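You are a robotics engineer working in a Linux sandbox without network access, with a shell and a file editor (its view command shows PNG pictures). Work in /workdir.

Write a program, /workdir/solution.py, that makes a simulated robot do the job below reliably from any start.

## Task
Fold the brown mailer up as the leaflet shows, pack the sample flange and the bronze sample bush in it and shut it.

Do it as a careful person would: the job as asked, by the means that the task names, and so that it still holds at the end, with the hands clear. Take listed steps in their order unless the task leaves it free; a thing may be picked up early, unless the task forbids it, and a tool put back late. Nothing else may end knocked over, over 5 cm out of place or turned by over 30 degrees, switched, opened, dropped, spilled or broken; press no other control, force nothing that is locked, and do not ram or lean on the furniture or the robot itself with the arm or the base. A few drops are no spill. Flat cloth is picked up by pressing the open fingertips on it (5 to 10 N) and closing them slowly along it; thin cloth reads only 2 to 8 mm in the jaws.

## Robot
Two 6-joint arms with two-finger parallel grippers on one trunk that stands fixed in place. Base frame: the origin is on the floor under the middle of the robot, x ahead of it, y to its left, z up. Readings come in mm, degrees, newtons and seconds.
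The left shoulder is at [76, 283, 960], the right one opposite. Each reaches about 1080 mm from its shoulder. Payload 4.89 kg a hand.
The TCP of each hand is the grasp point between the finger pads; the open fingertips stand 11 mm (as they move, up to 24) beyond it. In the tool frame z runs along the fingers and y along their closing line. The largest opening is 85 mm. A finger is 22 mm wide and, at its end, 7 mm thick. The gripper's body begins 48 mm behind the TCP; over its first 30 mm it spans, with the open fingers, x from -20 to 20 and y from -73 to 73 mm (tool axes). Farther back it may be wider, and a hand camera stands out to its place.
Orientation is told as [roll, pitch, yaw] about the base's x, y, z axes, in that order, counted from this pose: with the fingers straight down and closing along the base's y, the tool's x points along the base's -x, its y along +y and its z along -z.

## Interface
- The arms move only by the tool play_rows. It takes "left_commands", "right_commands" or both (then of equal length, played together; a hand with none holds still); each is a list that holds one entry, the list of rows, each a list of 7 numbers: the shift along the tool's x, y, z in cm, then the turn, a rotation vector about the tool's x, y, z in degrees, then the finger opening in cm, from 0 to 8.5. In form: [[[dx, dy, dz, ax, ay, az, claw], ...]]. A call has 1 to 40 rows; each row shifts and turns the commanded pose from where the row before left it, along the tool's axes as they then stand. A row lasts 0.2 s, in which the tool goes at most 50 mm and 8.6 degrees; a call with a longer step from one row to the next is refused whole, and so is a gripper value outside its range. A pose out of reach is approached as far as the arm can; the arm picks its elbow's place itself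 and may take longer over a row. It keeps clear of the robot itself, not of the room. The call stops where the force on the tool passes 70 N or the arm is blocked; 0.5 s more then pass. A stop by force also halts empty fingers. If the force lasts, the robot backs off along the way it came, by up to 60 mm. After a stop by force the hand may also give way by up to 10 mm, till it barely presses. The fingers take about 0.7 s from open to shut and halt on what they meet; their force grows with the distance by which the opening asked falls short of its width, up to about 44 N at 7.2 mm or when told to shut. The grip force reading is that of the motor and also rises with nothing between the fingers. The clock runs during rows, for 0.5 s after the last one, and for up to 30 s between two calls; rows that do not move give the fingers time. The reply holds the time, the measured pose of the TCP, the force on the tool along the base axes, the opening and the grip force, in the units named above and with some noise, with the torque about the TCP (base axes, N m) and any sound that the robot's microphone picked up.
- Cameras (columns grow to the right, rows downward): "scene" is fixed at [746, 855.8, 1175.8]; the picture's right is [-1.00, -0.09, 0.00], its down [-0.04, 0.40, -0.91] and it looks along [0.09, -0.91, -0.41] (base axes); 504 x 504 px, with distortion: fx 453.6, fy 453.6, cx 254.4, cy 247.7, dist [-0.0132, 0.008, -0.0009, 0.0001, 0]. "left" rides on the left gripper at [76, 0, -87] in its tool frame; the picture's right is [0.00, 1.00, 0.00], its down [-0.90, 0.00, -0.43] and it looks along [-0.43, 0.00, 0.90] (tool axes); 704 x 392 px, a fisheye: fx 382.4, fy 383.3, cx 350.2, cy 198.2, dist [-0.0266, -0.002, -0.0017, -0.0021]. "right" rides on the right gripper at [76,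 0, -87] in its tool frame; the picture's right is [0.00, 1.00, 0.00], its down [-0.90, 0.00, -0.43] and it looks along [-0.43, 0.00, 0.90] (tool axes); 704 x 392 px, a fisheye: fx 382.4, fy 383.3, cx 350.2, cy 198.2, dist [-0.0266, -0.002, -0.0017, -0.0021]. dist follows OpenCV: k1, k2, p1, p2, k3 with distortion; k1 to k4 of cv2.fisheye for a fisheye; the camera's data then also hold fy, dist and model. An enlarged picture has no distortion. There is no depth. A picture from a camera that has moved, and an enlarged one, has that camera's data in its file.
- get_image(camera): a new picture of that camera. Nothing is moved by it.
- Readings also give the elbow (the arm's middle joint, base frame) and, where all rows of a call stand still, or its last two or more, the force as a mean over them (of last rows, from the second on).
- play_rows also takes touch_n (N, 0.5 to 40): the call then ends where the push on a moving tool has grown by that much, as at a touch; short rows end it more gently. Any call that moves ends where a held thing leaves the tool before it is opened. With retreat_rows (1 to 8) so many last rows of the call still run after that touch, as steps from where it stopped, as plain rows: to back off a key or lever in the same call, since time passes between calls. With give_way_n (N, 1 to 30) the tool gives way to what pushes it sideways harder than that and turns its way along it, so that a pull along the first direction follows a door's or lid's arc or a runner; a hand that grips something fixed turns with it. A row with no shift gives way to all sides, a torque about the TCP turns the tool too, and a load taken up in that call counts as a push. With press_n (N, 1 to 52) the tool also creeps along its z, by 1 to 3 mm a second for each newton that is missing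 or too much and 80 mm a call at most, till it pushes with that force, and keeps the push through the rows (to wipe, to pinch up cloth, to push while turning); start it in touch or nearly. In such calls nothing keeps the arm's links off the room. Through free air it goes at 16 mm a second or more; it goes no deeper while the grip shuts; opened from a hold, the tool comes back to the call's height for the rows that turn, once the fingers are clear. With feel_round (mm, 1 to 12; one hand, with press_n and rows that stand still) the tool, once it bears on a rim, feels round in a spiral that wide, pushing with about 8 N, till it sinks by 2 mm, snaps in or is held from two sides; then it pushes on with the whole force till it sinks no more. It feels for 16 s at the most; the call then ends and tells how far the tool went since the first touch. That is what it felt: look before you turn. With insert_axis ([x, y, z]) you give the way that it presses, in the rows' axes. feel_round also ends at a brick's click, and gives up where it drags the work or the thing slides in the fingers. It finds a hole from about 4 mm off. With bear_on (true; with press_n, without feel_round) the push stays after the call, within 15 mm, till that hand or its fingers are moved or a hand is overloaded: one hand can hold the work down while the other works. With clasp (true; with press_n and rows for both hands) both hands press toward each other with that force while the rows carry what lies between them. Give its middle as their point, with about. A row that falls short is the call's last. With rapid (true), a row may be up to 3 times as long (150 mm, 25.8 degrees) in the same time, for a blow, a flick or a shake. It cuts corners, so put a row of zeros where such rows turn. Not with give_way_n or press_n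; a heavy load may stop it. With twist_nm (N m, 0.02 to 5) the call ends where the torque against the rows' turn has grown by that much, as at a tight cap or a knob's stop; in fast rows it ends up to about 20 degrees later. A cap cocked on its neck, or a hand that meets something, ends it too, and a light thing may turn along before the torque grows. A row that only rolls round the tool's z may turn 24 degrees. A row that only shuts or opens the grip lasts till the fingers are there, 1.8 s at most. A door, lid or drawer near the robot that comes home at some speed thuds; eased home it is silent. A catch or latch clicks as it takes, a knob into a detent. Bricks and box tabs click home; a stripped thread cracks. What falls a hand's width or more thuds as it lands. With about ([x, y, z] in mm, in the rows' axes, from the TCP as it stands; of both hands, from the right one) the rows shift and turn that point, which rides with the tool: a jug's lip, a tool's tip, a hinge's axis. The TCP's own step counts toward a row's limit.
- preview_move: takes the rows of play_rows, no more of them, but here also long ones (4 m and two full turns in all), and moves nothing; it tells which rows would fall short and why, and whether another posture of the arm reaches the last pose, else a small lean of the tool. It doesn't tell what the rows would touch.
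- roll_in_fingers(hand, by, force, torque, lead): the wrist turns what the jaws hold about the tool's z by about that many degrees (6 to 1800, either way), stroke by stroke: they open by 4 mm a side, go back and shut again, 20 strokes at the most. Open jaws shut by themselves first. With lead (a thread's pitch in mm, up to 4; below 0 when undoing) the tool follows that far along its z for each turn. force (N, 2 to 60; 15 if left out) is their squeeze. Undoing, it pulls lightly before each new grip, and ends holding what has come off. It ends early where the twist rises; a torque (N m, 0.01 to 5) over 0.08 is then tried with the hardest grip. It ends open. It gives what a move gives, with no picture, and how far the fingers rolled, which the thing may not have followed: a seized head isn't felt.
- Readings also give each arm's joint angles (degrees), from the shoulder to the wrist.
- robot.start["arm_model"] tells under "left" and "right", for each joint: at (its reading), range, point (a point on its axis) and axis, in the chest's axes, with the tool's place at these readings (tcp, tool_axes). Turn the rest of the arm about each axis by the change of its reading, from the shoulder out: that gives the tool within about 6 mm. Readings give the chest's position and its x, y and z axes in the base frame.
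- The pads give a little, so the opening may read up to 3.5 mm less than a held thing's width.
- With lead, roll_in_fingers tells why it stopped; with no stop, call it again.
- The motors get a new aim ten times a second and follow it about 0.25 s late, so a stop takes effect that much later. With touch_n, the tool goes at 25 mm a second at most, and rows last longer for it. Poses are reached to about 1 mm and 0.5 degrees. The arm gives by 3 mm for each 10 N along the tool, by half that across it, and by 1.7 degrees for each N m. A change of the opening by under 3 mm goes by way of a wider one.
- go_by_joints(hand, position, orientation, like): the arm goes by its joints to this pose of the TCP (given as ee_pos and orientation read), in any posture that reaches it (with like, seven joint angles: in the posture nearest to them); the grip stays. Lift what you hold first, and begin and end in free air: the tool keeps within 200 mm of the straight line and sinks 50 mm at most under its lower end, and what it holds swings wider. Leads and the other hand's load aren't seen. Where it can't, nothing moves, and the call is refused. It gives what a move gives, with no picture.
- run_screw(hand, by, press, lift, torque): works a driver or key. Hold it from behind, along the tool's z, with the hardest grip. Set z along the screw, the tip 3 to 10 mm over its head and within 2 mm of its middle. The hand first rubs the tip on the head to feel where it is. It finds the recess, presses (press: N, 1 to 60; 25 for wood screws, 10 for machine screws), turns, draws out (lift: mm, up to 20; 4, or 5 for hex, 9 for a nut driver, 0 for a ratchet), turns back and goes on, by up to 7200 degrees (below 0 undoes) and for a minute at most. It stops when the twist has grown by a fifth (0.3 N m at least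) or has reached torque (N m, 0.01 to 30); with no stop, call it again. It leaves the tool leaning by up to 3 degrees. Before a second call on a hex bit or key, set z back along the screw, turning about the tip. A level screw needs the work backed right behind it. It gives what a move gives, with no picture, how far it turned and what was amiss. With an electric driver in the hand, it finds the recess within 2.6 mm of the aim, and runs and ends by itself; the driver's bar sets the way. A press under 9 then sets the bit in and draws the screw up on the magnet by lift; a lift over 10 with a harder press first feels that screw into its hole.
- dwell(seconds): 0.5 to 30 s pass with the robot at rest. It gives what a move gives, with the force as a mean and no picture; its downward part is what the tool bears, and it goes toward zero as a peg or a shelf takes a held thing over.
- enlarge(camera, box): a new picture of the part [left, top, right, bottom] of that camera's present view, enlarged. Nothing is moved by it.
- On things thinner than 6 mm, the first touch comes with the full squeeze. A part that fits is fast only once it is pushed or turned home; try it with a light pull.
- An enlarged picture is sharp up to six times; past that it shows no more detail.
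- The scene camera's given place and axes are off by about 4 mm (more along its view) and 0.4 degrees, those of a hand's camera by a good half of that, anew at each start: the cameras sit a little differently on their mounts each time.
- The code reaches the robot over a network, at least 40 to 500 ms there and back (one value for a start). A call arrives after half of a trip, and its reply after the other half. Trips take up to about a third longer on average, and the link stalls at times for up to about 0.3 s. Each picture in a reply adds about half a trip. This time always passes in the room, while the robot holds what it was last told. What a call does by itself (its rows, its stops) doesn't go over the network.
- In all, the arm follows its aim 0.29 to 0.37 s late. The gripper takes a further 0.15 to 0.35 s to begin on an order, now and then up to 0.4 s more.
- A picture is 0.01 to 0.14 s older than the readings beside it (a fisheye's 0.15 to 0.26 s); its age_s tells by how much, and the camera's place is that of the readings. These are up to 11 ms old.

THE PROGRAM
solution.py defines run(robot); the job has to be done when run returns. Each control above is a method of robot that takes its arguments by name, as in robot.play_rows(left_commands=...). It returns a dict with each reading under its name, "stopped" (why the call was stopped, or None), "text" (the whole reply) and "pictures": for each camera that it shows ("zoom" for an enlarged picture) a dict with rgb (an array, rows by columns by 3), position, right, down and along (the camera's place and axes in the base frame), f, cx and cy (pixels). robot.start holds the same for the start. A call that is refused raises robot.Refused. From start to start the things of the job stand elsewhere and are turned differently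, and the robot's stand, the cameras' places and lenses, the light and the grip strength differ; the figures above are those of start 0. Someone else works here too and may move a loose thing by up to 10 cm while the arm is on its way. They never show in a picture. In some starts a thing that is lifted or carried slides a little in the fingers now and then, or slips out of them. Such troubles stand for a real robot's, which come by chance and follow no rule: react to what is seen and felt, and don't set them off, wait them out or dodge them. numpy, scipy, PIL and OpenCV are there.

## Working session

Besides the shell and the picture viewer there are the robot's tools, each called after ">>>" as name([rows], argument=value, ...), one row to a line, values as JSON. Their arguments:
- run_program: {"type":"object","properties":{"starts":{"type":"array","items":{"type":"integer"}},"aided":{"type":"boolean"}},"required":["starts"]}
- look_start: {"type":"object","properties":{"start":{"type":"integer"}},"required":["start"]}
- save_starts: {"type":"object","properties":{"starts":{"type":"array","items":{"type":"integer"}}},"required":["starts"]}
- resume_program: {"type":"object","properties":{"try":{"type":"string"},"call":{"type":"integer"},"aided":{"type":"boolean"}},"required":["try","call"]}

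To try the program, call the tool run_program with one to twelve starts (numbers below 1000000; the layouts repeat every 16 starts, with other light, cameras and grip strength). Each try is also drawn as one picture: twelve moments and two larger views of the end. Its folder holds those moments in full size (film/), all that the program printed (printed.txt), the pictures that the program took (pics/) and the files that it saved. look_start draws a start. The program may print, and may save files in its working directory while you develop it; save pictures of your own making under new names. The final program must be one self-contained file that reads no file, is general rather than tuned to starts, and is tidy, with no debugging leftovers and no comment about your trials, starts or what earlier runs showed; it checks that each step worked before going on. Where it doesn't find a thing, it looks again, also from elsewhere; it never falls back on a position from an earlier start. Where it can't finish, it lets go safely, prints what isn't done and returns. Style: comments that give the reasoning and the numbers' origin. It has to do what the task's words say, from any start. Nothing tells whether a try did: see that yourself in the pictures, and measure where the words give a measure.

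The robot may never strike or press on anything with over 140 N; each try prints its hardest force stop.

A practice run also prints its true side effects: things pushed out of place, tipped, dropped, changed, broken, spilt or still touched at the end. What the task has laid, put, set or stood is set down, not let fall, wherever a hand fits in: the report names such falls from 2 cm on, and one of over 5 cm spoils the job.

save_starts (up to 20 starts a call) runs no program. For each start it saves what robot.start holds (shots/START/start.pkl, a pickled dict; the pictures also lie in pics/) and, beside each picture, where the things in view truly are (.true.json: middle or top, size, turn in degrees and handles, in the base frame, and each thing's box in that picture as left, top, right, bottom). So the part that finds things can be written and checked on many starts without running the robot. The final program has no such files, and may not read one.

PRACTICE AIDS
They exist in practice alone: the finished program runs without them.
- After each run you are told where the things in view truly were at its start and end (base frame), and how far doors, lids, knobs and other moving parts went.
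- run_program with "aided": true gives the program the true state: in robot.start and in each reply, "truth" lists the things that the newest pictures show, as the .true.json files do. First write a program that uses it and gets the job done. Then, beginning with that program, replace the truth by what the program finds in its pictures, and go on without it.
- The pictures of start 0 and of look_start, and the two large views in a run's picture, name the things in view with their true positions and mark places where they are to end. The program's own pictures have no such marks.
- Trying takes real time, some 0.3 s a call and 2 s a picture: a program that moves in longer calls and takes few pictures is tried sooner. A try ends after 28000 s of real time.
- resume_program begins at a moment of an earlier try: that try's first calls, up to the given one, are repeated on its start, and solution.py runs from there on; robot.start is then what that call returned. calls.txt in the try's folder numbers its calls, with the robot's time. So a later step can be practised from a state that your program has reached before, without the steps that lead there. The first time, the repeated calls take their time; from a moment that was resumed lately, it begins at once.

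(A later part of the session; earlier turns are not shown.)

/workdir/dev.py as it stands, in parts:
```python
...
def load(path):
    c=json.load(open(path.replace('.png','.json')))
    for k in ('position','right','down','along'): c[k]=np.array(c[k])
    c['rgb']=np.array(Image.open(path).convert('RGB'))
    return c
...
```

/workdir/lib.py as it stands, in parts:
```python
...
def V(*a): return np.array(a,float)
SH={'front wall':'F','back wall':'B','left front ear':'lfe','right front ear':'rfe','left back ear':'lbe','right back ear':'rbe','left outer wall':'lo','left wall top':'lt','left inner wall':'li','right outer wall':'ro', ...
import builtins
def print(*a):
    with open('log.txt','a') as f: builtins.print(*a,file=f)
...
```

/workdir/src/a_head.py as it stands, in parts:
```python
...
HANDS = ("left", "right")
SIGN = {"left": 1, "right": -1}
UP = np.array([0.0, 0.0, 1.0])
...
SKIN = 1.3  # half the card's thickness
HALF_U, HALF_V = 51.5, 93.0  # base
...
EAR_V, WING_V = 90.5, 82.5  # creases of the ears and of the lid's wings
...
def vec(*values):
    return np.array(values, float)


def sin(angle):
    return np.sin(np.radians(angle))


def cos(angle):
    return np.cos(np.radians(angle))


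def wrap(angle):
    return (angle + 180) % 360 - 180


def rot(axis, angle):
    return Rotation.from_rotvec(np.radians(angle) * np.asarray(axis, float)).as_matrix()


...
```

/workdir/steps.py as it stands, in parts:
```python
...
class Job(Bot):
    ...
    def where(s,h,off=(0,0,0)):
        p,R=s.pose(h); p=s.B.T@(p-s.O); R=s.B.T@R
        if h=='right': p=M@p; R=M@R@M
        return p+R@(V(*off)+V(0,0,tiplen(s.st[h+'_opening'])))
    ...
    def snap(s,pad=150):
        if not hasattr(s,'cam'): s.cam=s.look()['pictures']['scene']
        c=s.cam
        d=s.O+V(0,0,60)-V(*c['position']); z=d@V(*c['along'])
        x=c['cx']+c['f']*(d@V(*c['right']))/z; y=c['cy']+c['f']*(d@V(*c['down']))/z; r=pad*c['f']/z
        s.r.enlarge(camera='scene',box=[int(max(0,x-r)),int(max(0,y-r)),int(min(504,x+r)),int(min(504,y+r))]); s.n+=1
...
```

View /workdir/v/a.png

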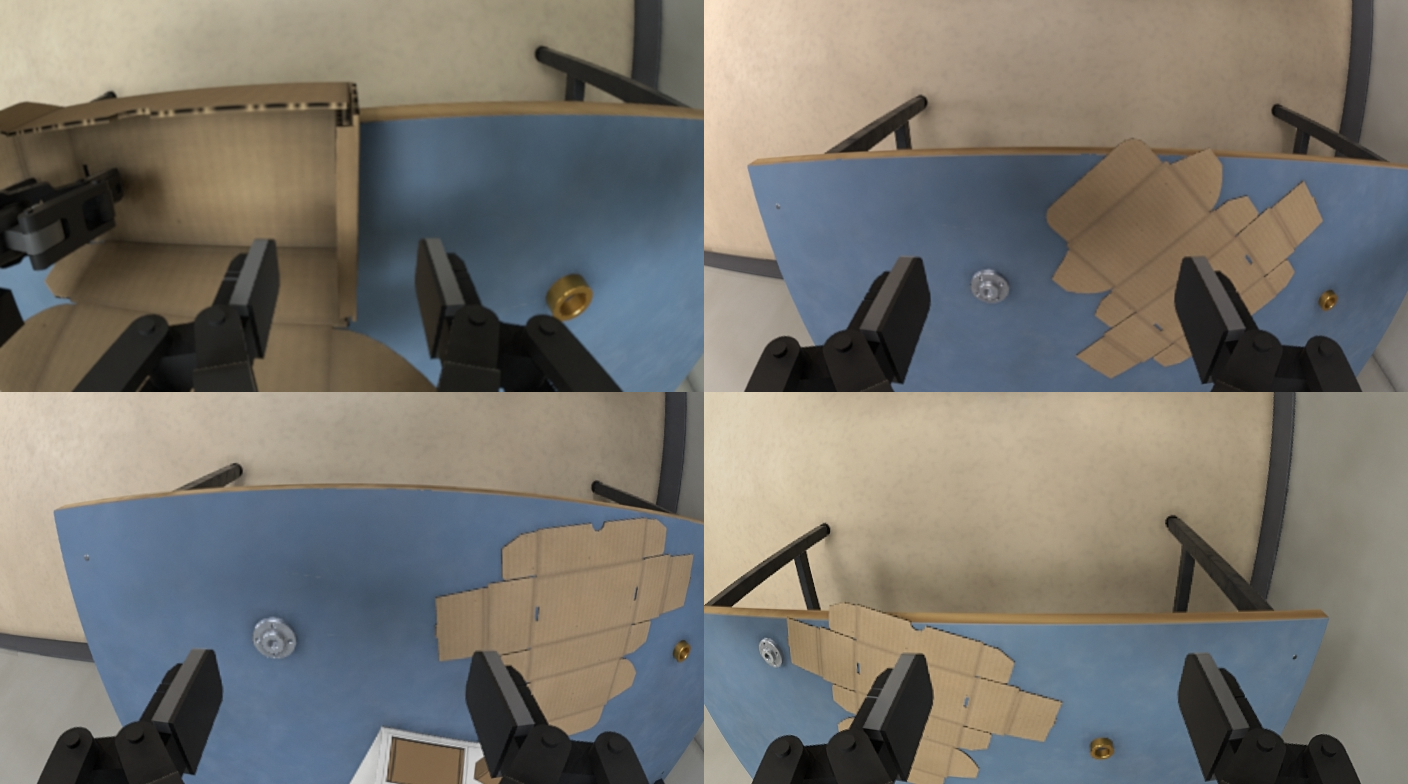

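```bash
cd /workdir && cat > src/b_vision.py <<'E'
# ---------------------------------------------------------------- the mailer's model


def cutting_pattern():
    """Panel name -> (parent, outward direction, distance of its crease, outline)."""

    def both_halves(half):
        return half + [(u, -v) for u, v in half[::-1]]

    def across(half):
        return half + [(-u, v) for u, v in half[::-1]]

    notch = [(-113 + 11 * cos(a), 11 * sin(a)) for a in (90, 55, 20)]
    corner = [(246 + 22 * cos(a), 55.7 + 22 * sin(a)) for a in (90, 68, 45, 22, 0)]
    ear = [(55, EAR_V), (111, EAR_V), (110, 113), (95.5, 138.5), (60, 138.5), (55, 132)]
    wing = [(116, WING_V), (117, 90.5), (120, 99.5), (126, 108.5), (135, 117.5),
            (146, 126.5), (158, 134.5), (188, 134.5), (206, WING_V)]
    pattern = {
        "base": (None, (0, 0), 0, both_halves([(-HALF_U, HALF_V), (HALF_U, HALF_V)])),
        "front": ("base", (-1, 0), HALF_U, both_halves([(-HALF_U, 91), (-113, 91)] + notch)),
        "back": ("base", (1, 0), HALF_U, both_halves([(HALF_U, 91), (113, 91)])),
        "lid": ("back", (1, 0), 113, both_halves([(113, 83), (213.3, 83)])),
        "tuck": ("lid", (1, 0), 213.3, both_halves([(213.3, 77.7)] + corner)),
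    }
    for hand, s in SIGN.items():
        for name, parent, crease, outline in (
            ("front ear", "front", EAR_V, [(-u, v) for u, v in ear]),
            ("back ear", "back", EAR_V, ear),
            ("wing", "lid", WING_V, wing),
            ("side", "base", HALF_V, across([(53.5, HALF_V), (53.5, 155.5)])),
            ("ridge", f"{hand} side", 155.5, across([(53.5, 155.5), (49, 161.7)])),
            ("inner", f"{hand} ridge", 161.7, across([(49, 161.7), (46.2, 221.5), (9.5, 221.5), (8, 224.5)])),
        ):
            pattern[f"{hand} {name}"] = (parent, (0, s), crease, [(u, s * v) for u, v in outline])
    return pattern


class Panel:
    """One flat piece of card, with points every 5 mm round its outline."""

    def __init__(self, parent, outward, crease, outline):
        self.parent = parent
        self.pivot = vec(*outward, 0) * crease
        self.axis = np.cross(vec(*outward, 0), UP)
        corners = np.array([(u, v, 0) for u, v in outline], float)
        if np.cross(corners, np.roll(corners, -1, 0))[:, 2].sum() < 0:
            corners = corners[::-1]
        rim, points, normals = [], [], []
        for a, b in zip(corners, np.roll(corners, -1, 0)):
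            length = np.linalg.norm(b - a)
            count = max(1, round(length / 5))
            rim += [a + (b - a) * k / count for k in range(count)]
            points += [a + (b - a) * (k + 0.5) / count for k in range(count)]
            normals += [np.cross(b - a, UP) / length] * count
        self.rim, self.points, self.normals = np.array(rim), np.array(points), np.array(normals)
        self.reach = self.points @ vec(*outward, 0) - crease  # distance from the crease


PANELS = {name: Panel(*entry) for name, entry in cutting_pattern().items()}
MOUNT = {hand: [f"{hand} camera {k}" for k in range(6)] for hand in HANDS}


def panel_frames(state):
    """Rotation and shift of each panel, for a state that holds the mailer's place
    (x, y, z, turn) and, under each panel's name, how far its crease is folded."""
    frames = {}
    for name, panel in PANELS.items():
        if panel.parent is None:
            frames[name] = rot(UP, state["turn"]), vec(state["x"], state["y"], state["z"] + SKIN)
        else:
            axes, origin = frames[panel.parent]
            fold = rot(panel.axis, state[name])
            frames[name] = axes @ fold, origin + axes @ (panel.pivot - fold @ panel.pivot)
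    return frames


def outlines(state):
    return [PANELS[name].rim @ axes.T + origin for name, (axes, origin) in panel_frames(state).items()]


def edge_points(state):
    """All outline points, their outward directions and their panels' normals."""
    rows = [(PANELS[name].points @ axes.T + origin, PANELS[name].normals @ axes.T,
             np.tile(axes[:, 2], (len(PANELS[name].points), 1)))
            for name, (axes, origin) in panel_frames(state).items()]
    return [np.concatenate(column) for column in zip(*rows)]


# ---------------------------------------------------------------- seeing


def fill(shape, polygons):
    mask = np.zeros(shape, np.uint8)
    for polygon in polygons:
        cv2.fillPoly(mask, [np.round(polygon * 16).astype(np.int32)], 1, shift=4)
    return mask


def sample(image, pixels):
    """The image's values at a 2D array of pixel positions; 0 outside it."""
    pixels = pixels.astype(np.float32)
    return cv2.remap(np.asarray(image, np.float32), pixels[..., 0], pixels[..., 1], cv2.INTER_LINEAR)


class View:
    """A hand camera's picture, sorted by colour into blue bench and brown card."""

    def __init__(self, hand, picture):
        self.hand, self.camera = hand, picture
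        rgb = cv2.GaussianBlur(picture["rgb"].astype(np.float32), (0, 0), 0.7)
        self.light = rgb.mean(2)
        self.blueness = rgb[..., 2] - rgb[..., 0]
        # Red minus blue over the sum: about -0.2 on the bench, 0 on steel, paper and
        # the hands, 0.2 on card and 0.45 on bronze, in any brightness.
        self.warmth = -self.blueness / (3 * self.light + 10)
        self.bench = (self.warmth < -0.085) & (self.blueness > 12)
        self.card = (self.warmth > 0.1) & (self.blueness < -16)

    def project(self, points, state):
        """Pixels of base frame points, with the state's correction of the mount."""
        camera, error = self.camera, [state[key] for key in MOUNT[self.hand]]
        axes = np.array([camera["right"], camera["down"], camera["along"]]).T
        local = ((points - camera["position"]) @ axes - error[:3]) @ rot(error[3:], 1)
        radius = np.hypot(local[..., 0], local[..., 1]) + 1e-9
        angle = np.minimum(np.arctan2(radius, local[..., 2]), 1.3)  # past the picture's corners
        bent = angle * (1 + sum(k * angle ** (2 * i + 2) for i, k in enumerate(camera["dist"])))
        return (local[..., :2] * (bent / radius)[..., None] * (camera["f"], camera["fy"])
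                + (camera["cx"], camera["cy"]))

    def silhouette(self, state):
        return fill(self.light.shape, [self.project(line, state) for line in outlines(state)])

    def match(self, state, search):
        """Pair the model's silhouette with the nearest step from card to bench."""
        points, outward, normals = edge_points(state)
        pixels = self.project(points, state)
        along = self.project(points + np.cross(normals, outward), state) - pixels
        across = along[:, ::-1] * (1, -1) / (np.linalg.norm(along, axis=1, keepdims=True) + 1e-9)
        across *= np.sign(((self.project(points + outward, state) - pixels) * across).sum(1))[:, None]
        # Of the card's two faces, the one that lies farther out makes the silhouette.
        face = SKIN * np.sign(((self.project(points + normals, state) - pixels) * across).sum(1))
        pixels = self.project(points + face[:, None] * normals, state)
        steps = np.arange(-search - 6, search + 6)
        rays = pixels[:, None] + steps[:, None] * across[:, None]
        free = sample(self.silhouette(state), rays[:, search + 8:search + 12]).max(1) < 0.3
        blue, bench, card = (sample(image, rays) for image in (self.blueness, self.bench, self.card))
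        k = np.arange(6, len(steps) - 5)
        level = 0.3 * blue[:, k + 3]
        # The cut edge is dark, so the card's colour may begin a few pixels inside.
        step = ((blue[:, k] < level) & (blue[:, k + 1] >= level) & (bench[:, k + 3] > 0.5)
                & (bench[:, k + 5] > 0.5) & (card[:, k - 2] + card[:, k - 4] + card[:, k - 6] > 0.9))
        found = np.nonzero(free & step.any(1))[0]
        best = np.where(step, np.abs(steps[k] + 0.5), np.inf).argmin(1)[found]
        inner, outer = blue[found, k[best]], blue[found, k[best] + 1]
        offset = steps[k[best]] + (level[found, best] - inner) / (outer - inner)
        return found, face[found, None], across[found], pixels[found] + offset[:, None] * across[found]


def fit(views, state, spread):
    """Adjust the entries of state named in spread (their standard deviations) to the
    pictures. Returns the new state and the number of edge points that agree with it."""
    keys, sigma = list(spread), np.array(list(spread.values()), float)
    prior = np.array([state[key] for key in keys])
    state = dict(state)

    def misfit(trial):
        points, _, normals = edge_points(trial)
        return np.concatenate([
            ((view.project(points[found] + face * normals[found], trial) - seen) * across).sum(1)
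            for view, (found, face, across, seen) in zip(views, matches)])

    for search in (24, 24, 16, 12, 8, 6, 4, 4):
        matches = [view.match(state, search) for view in views]
        error = misfit(state)
        slope = np.stack([(misfit({**state, key: state[key] + 0.05}) - error) / 0.05 for key in keys], 1)
        # Cauchy weights; neighbours on an edge err alike, so each counts as 2 px of noise.
        weight = 0.25 / (1 + (error / (search / 4)) ** 2)
        now = np.array([state[key] for key in keys])
        change = np.linalg.solve((slope.T * weight) @ slope + np.diag(sigma**-2),
                                 (slope.T * weight) @ error + (now - prior) / sigma**2)
        state.update(zip(keys, now - change))
    return state, int((np.abs(misfit(state)) < 1.5).sum())


class Plan:
    """The bench from above: pictures laid onto the level plane at height z."""

    CELL = 2.0
    CORNER = vec(400, -760)  # with SHAPE, all that the arms can reach in front
    SHAPE = (760, 440)

    def __init__(self, views, state, z):
        rows, columns = np.indices(self.SHAPE)
        self.xy = np.stack([columns, rows], -1) * self.CELL + self.CORNER
        points = np.dstack([self.xy, np.full(self.SHAPE, z)])
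        seen, bench, card, warmth = np.zeros((4, *self.SHAPE), np.float32)
        for view in views:
            pixels = view.project(points, state)
            known = view.bench | view.card | (view.light > 70)  # not the black hands
            seen += sample(known, pixels)
            bench += sample(view.bench, pixels)
            card += sample(view.card, pixels)
            warmth += sample(view.warmth * known, pixels)
        self.seen = seen > 0.5
        self.bench, self.card, self.warmth = (layer / np.maximum(seen, 0.5) for layer in (bench, card, warmth))

    def cover(self, polygons):
        return fill(self.SHAPE, [(polygon[:, :2] - self.CORNER) / self.CELL for polygon in polygons])

    def front_edge(self):
        """The bench's edge as (x at y = 0, direction of its inward normal), or None."""
        solid = cv2.morphologyEx((self.bench > 0.45).astype(np.uint8), cv2.MORPH_OPEN, np.ones((9, 9)))
        rows = np.nonzero(solid.any(1))[0]
        if len(rows) < 100:
            return None
        x, y = self.xy[rows, solid[rows].argmax(1)].T
        # Card may hide a stretch of it: take the line that most rows agree on.
        lines = [np.polyfit(y[[i, j]], x[[i, j]], 1)
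                 for i in range(0, len(rows) - 50, 12) for j in range(i + 50, len(rows), 12)]
        agree = max((np.abs(np.polyval(line, y) - x) < 3 for line in lines), key=np.sum)
        slope, offset = np.polyfit(y[agree], x[agree] - self.CELL / 2, 1)
        return (offset, -np.degrees(np.arctan(slope))) if agree.sum() > 80 else None

    def find_blank(self, state, on_bench):
        """The place where the flat pattern covers most card and is ringed by most bench."""
        evidence = cv2.resize(((self.card - self.bench) * on_bench).astype(np.float32), None,
                              fx=0.5, fy=0.5, interpolation=cv2.INTER_AREA)
        cell, half = 2 * self.CELL, 75
        evidence = np.pad(evidence, half)
        best = -np.inf, None
        for turn in range(-180, 180, 3):
            lines = outlines({**state, "x": 0, "y": 0, "turn": turn})
            shape = fill((2 * half + 1,) * 2, [line[:, :2] / cell + half for line in lines])
            template = 2.0 * shape - cv2.dilate(shape, np.ones((7, 7)))
            _, score, _, at = cv2.minMaxLoc(cv2.matchTemplate(evidence, template.astype(np.float32), cv2.TM_CCORR))
            if score > best[0]:
                x, y = self.CORNER + cell * vec(*at) + self.CELL / 2
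                best = score, {**state, "x": x, "y": y, "turn": turn}
        return best[1]


E
cat > t_survey.py <<'E'
import pickle,json,sys,time
exec(open('src/a_head.py').read()+open('src/b_vision.py').read())
from PIL import Image
ims=[]
for i in range(16):
    s=pickle.load(open(f'shots/{i}/start.pkl','rb')); T={}
    for c in ('scene','left','right'):
        for t in json.load(open(f'shots/{i}/pics/000_{c}.true.json'))['things']: T[t['name']]=t
    t0=time.time()
    views=[View(h,s['pictures'][h]) for h in HANDS]
    st={**dict.fromkeys(list(PANELS)+MOUNT['left']+MOUNT['right'],0.),'z':740.}
    p=Plan(views,st,740); e=p.front_edge()
    if e is None: print(i,'no edge'); continue
    c=p.find_blank(st,p.xy[...,0]>e[0]); t1=time.time()
    f,n=fit(views,c,dict(x=10,y=10,turn=5)); m=T['brown mailer']
    print(i,np.round(e,1),'err',np.round([f['x']-m['centre'][0],f['y']-m['centre'][1],wrap(f['turn']-m['yaw']-90)],1),n,round(t1-t0,1),round(time.time()-t1,1),[ (round(float(np.median(v.warmth[v.bench])),2), round(float(np.median(v.warmth[(v.silhouette(f)>0)&v.card])),2)) for v in views])
E
python3 t_survey.py 2>&1 | grep -v -i warn
```

```text
0 [6.134e+02 1.000e-01] err [-1.9  0.4  0.5] 399 0.6 0.1 [(-0.12, 0.13), (-0.11, 0.14)]
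1 [ 6.129e+02 -2.000e-01] err [ 0.7 -1.2 -0.5] 230 0.6 0.1 [(-0.11, 0.14), (-0.13, 0.13)]
2 [ 6.116e+02 -2.000e-01] err [-4.3 -1.  -0. ] 209 0.6 0.2 [(-0.09, 0.17), (-0.09, 0.16)]
3 [6.14e+02 3.00e-01] err [ 1.2 -1.8 -0.2] 339 0.6 0.1 [(-0.11, 0.14), (-0.12, 0.13)]
4 no edge
5 [614.7  -0. ] err [ 1.  -2.5 -0.5] 421 0.5 0.1 [(-0.1, 0.15), (-0.11, 0.15)]
6 [613.7  -0. ] err [ 0.3 -0.9 -0.3] 183 0.5 0.1 [(-0.09, 0.14), (-0.11, 0.14)]
7 [ 6.107e+02 -1.000e-01] err [-0.4 -0.1 -0.2] 347 0.5 0.1 [(-0.12, 0.13), (-0.12, 0.13)]
8 [ 6.12e+02 -1.00e-01] err [-0.5  1.3 -0.6] 401 0.5 0.1 [(-0.14, 0.11), (-0.13, 0.12)]
9 [ 6.618e+02 -1.000e-01] err [-1.4  0.6 -0.3] 370 0.5 0.1 [(-0.11, 0.13), (-0.13, 0.13)]
10 [610.3   0. ] err [-2.9 -2.8  0.4] 524 0.5 0.1 [(-0.12, 0.13), (-0.12, 0.13)]
11 [ 6.126e+02 -3.000e-01] err [ 0.3 -1.9 -0. ] 492 0.5 0.1 [(-0.12, 0.12), (-0.11, 0.14)]
12 [6.112e+02 2.000e-01] err [-1.8  2.2  0.2] 336 0.5 0.1 [(-0.13, 0.12), (-0.12, 0.13)]
13 [6.145e+02 3.000e-01] err [-0.2 -1.3  0.1] 373 0.5 0.1 [(-0.14, 0.11), (-0.13, 0.12)]
14 [612.5  -0. ] err [-1.5 -1.3  0. ] 209 0.5 0.1 [(-0.12, 0.11), (-0.13, 0.12)]
15 [ 6.119e+02 -2.000e-01] err [ 1.  -2.9  0.5] 9 0.5 0.1 [(-0.14, 0.13), (-0.16, 0.1)]
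```

```bash
cd /workdir && python3 - <<'E'
import re
s=open('src/b_vision.py').read()
a=s.index("        self.light = rgb.mean(2)"); b=s.index("    def project(self, points, state)")
s=s[:a]+'''        self.light = rgb.mean(2)
        # Each camera has its own colour cast. The bench fills a good part of every
        # picture and is the bluest thing in it: scale red to 0.69 of blue there.
        red, blue = rgb[..., 0], rgb[..., 2]
        ratio = ((red + 1) / (blue + 1))[self.light >= np.percentile(self.light, 25)]
        red = red * 0.69 / np.median(ratio[ratio < 1.2 * np.percentile(ratio, 3)])
        self.blueness = blue - red
        # In any brightness this is about -0.12 on the bench, 0 on steel, paper and
        # the hands, 0.13 on card and over 0.25 on bronze.
        self.warmth = -self.blueness / (3 * self.light + 10)
        self.bench = (self.warmth < -0.07) & (self.blueness > 10)
        self.card = (self.warmth > 0.07) & (self.blueness < -12)

'''+s[b:]
open('src/b_vision.py','w').write(s)
E
python3 t_survey.py 2>&1 | grep -v -i warn
python3 - <<'E'
import pickle,json
exec(open('/workdir/src/a_head.py').read()+open('/workdir/src/b_vision.py').read())
from PIL import Image
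rows=[]
for i,h in ((4,'right'),(2,'right'),(8,'right'),(9,'left')):
    s=pickle.load(open(f'/workdir/shots/{i}/start.pkl','rb')); v=View(h,s['pictures'][h])
    w=cv2.applyColorMap(np.clip((v.warmth+.2)/.6*255,0,255).astype(np.uint8),cv2.COLORMAP_TURBO)[...,::-1]
    m=np.dstack([v.card*255,v.card*0,v.bench*255]).astype(np.uint8)
    rows.append(np.hstack([s['pictures'][h]['rgb'],w,m]))
Image.fromarray(np.vstack(rows)).resize((1584,1176)).save('/workdir/v/a.png')
E
```

```text
0 [6.127e+02 1.000e-01] err [-1.9  0.4  0.5] 411 0.6 0.1 [(-0.12, 0.13), (-0.12, 0.13)]
1 [ 6.124e+02 -2.000e-01] err [ 1.1 -1.4 -0.6] 253 0.5 0.1 [(-0.12, 0.13), (-0.12, 0.14)]
2 [ 6.093e+02 -2.000e-01] err [-2.1 -1.7 -0.2] 322 0.5 0.1 [(-0.11, 0.12), (-0.11, 0.12)]
3 [6.134e+02 3.000e-01] err [ 1.3 -1.8 -0.2] 346 0.5 0.1 [(-0.12, 0.13), (-0.12, 0.13)]
4 [ 6.117e+02 -2.000e-01] err [-1.1 -0.5 -0.3] 439 0.5 0.1 [(-0.11, 0.12), (-0.11, 0.13)]
5 [613.8   0. ] err [ 1.1 -2.4 -0.5] 486 0.5 0.1 [(-0.12, 0.13), (-0.12, 0.14)]
6 [611.4   0. ] err [ 0.7 -1.2 -0.4] 255 0.5 0.1 [(-0.11, 0.11), (-0.12, 0.13)]
7 [ 6.103e+02 -1.000e-01] err [-0.4 -0.2 -0.2] 352 0.5 0.1 [(-0.12, 0.13), (-0.12, 0.13)]
8 [ 6.121e+02 -1.000e-01] err [-0.6  1.7 -0.6] 414 0.5 0.1 [(-0.12, 0.14), (-0.12, 0.14)]
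9 [661.2  -0. ] err [-1.3  0.5 -0.3] 379 0.5 0.1 [(-0.12, 0.12), (-0.12, 0.14)]
10 [609.9  -0. ] err [-2.9 -2.8  0.4] 534 0.5 0.1 [(-0.12, 0.13), (-0.12, 0.14)]
11 [ 6.119e+02 -3.000e-01] err [ 0.2 -1.9 -0. ] 504 0.5 0.1 [(-0.12, 0.13), (-0.12, 0.13)]
12 [6.111e+02 2.000e-01] err [-1.9  2.3  0.2] 342 0.5 0.1 [(-0.12, 0.13), (-0.12, 0.13)]
13 [6.145e+02 3.000e-01] err [-0.2 -1.2  0.1] 403 0.5 0.1 [(-0.12, 0.13), (-0.12, 0.13)]
14 [612.2  -0. ] err [-1.5 -1.4  0. ] 216 0.5 0.1 [(-0.12, 0.11), (-0.12, 0.14)]
15 [ 6.123e+02 -2.000e-01] err [ 0.3 -4.6  0.1] 290 0.5 0.1 [(-0.12, 0.12), (-0.13, 0.14)]
```

View /workdir/v/a.png

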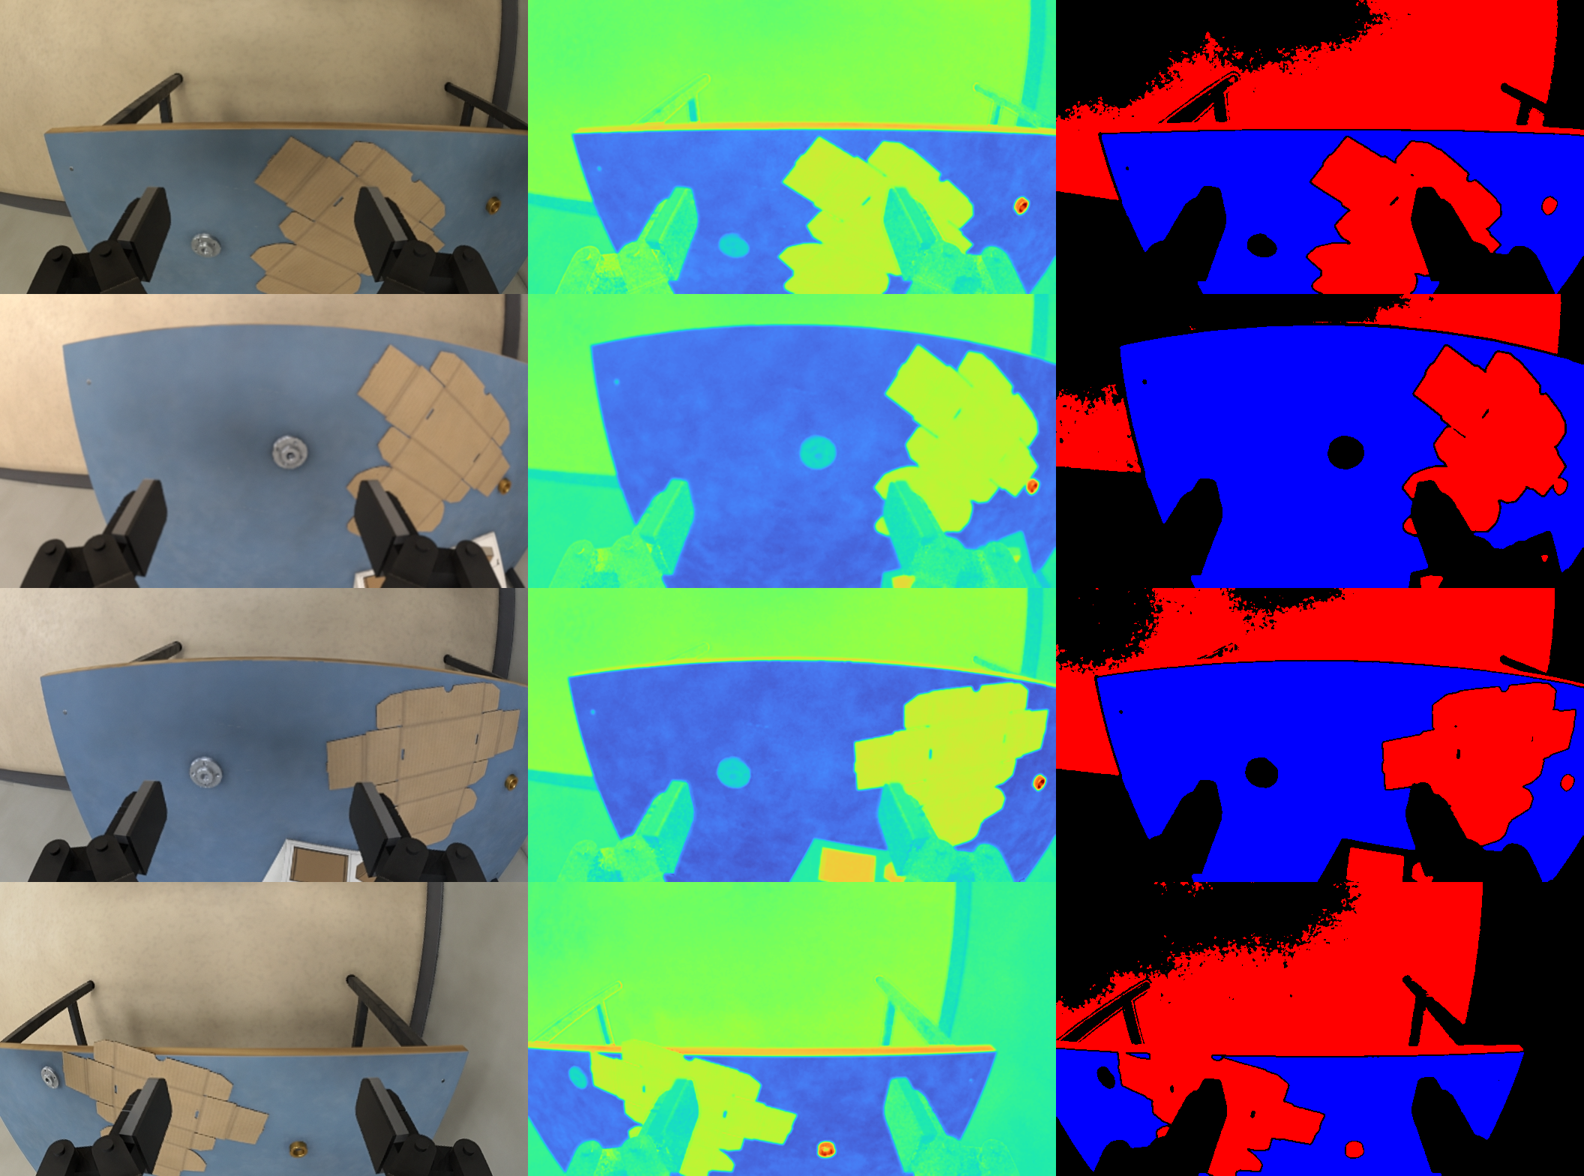

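```bash
cd /workdir && python3 - <<'E'
s=open('src/b_vision.py').read()
s=s.replace('''        # In any brightness this is about -0.12 on the bench, 0 on steel, paper and
        # the hands, 0.13 on card and over 0.25 on bronze.
        self.warmth = -self.blueness / (3 * self.light + 10)
        self.bench = (self.warmth < -0.07) & (self.blueness > 10)
        self.card = (self.warmth > 0.07) & (self.blueness < -12)
''','''        # In any brightness this is about -0.12 on the bench, -0.04 on steel, 0 on
        # paper and the black hands, 0.13 on card and over 0.25 on bronze.
        warmth = -self.blueness / (3 * self.light + 10)
        self.bench = (warmth < -0.07) & (self.blueness > 10)
        self.card = (warmth > 0.07) & (self.blueness < -12)
        self.bronze = (warmth > 0.22) & self.card
        self.steel = ~self.bench & (warmth < 0.03) & (self.light > 45)
''')
s=s.replace('sorted by colour into blue bench and brown card','sorted by colour into bench, card, bronze and steel')
a=s.index("        seen, bench, card, warmth = np.zeros"); b=s.index("    def cover(self")
s=s[:a]+'''        layers = np.zeros((*self.SHAPE, 4), np.float32)
        for view in views:
            colours = np.dstack([view.bench, view.card, view.bronze, view.steel])
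            layers = np.maximum(layers, sample(colours, view.project(points, state)))
        self.bench, self.card, self.bronze, self.steel = cv2.split(layers)

'''+s[b:]
s+='''    def find_disc(self, metal, radius):
        """(score up to 1, middle) of the best disc of that metal on bench or card."""
        half = int((radius + 14) / self.CELL)
        distance = np.hypot(*(np.indices((2 * half + 1,) * 2) - half)) * self.CELL
        disc = (distance < radius).astype(np.float32)
        ring = (np.abs(distance - radius - 11) < 3).astype(np.float32)
        layer = getattr(self, metal)
        ground = np.clip(self.bench + self.card - self.bronze, 0, 1)
        score = cv2.filter2D(layer, -1, disc / disc.sum()) * cv2.filter2D(ground, -1, ring / ring.sum()) ** 2
        middle = self.xy.reshape(-1, 2)[score.argmax()]
        weight = layer * (np.linalg.norm(self.xy - middle, axis=2) < radius + 8) + 1e-12
        return score.max(), np.tensordot(weight, self.xy, 2) / weight.sum()


'''
s=s.replace("        return best[1]\n\n\n    def find_disc","        return best[1]\n\n    def find_disc")
open('src/b_vision.py','w').write(s)
E
cat > t_parts.py <<'E'
import pickle,json,sys,time
exec(open('src/a_head.py').read()+open('src/b_vision.py').read())
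for i in range(16):
    s=pickle.load(open(f'shots/{i}/start.pkl','rb')); T={}
    for c in ('scene','left','right'):
        for t in json.load(open(f'shots/{i}/pics/000_{c}.true.json'))['things']: T[t['name']]=t
    st={**dict.fromkeys(list(PANELS)+MOUNT['left']+MOUNT['right'],0.),'z':740.}
    o=[]
    for n,m,r,z in (('sample flange','steel',27,4),('bronze sample bush','bronze',19,8.5)):
        for h in HANDS:
            sc,c=Plan([View(h,s['pictures'][h])],st,740+z).find_disc(m,r)
            o.append(f"{m[0]}{h[0]} {sc:.2f} {np.linalg.norm(c-T[n]['centre'][:2]):4.0f}")
    print(i,' | '.join(o))
E
python3 t_parts.py
```

```text
0 sl 0.34    4 | sr 0.99    3 | bl 0.61    4 | br 0.38    4
1 sl 0.99   11 | sr 0.99    1 | bl 0.63    7 | br 0.22    6
2 sl 0.48   12 | sr 1.00    4 | bl 0.46    4 | br 0.49    8
3 sl 0.90   15 | sr 1.00    3 | bl 0.67    3 | br 0.00  377
4 sl 0.99    6 | sr 0.99    1 | bl 0.59    3 | br 0.52    4
5 sl 0.99    3 | sr 1.00    4 | bl 0.65    3 | br 0.53    6
6 sl 0.36  674 | sr 0.91    1 | bl 0.00  221 | br 0.43    3
7 sl 0.27    7 | sr 1.00    4 | bl 0.62    1 | br 0.00  318
8 sl 0.16  852 | sr 1.00    5 | bl 0.67    4 | br 0.51    4
9 sl 1.00    3 | sr 1.00    1 | bl 0.56    1 | br 0.52    5
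10 sl 0.99    6 | sr 0.38    0 | bl 0.64    4 | br 0.22    9
11 sl 0.98    6 | sr 0.99    3 | bl 0.55    3 | br 0.52    1
12 sl 1.00    2 | sr 0.25  425 | bl 0.60    2 | br 0.17  544
13 sl 0.99    4 | sr 0.99    5 | bl 0.68    2 | br 0.65    3
14 sl 0.72   21 | sr 0.99    4 | bl 0.00  222 | br 0.03  495
15 sl 0.33  822 | sr 0.35  106 | bl 0.10  342 | br 0.44    4
```

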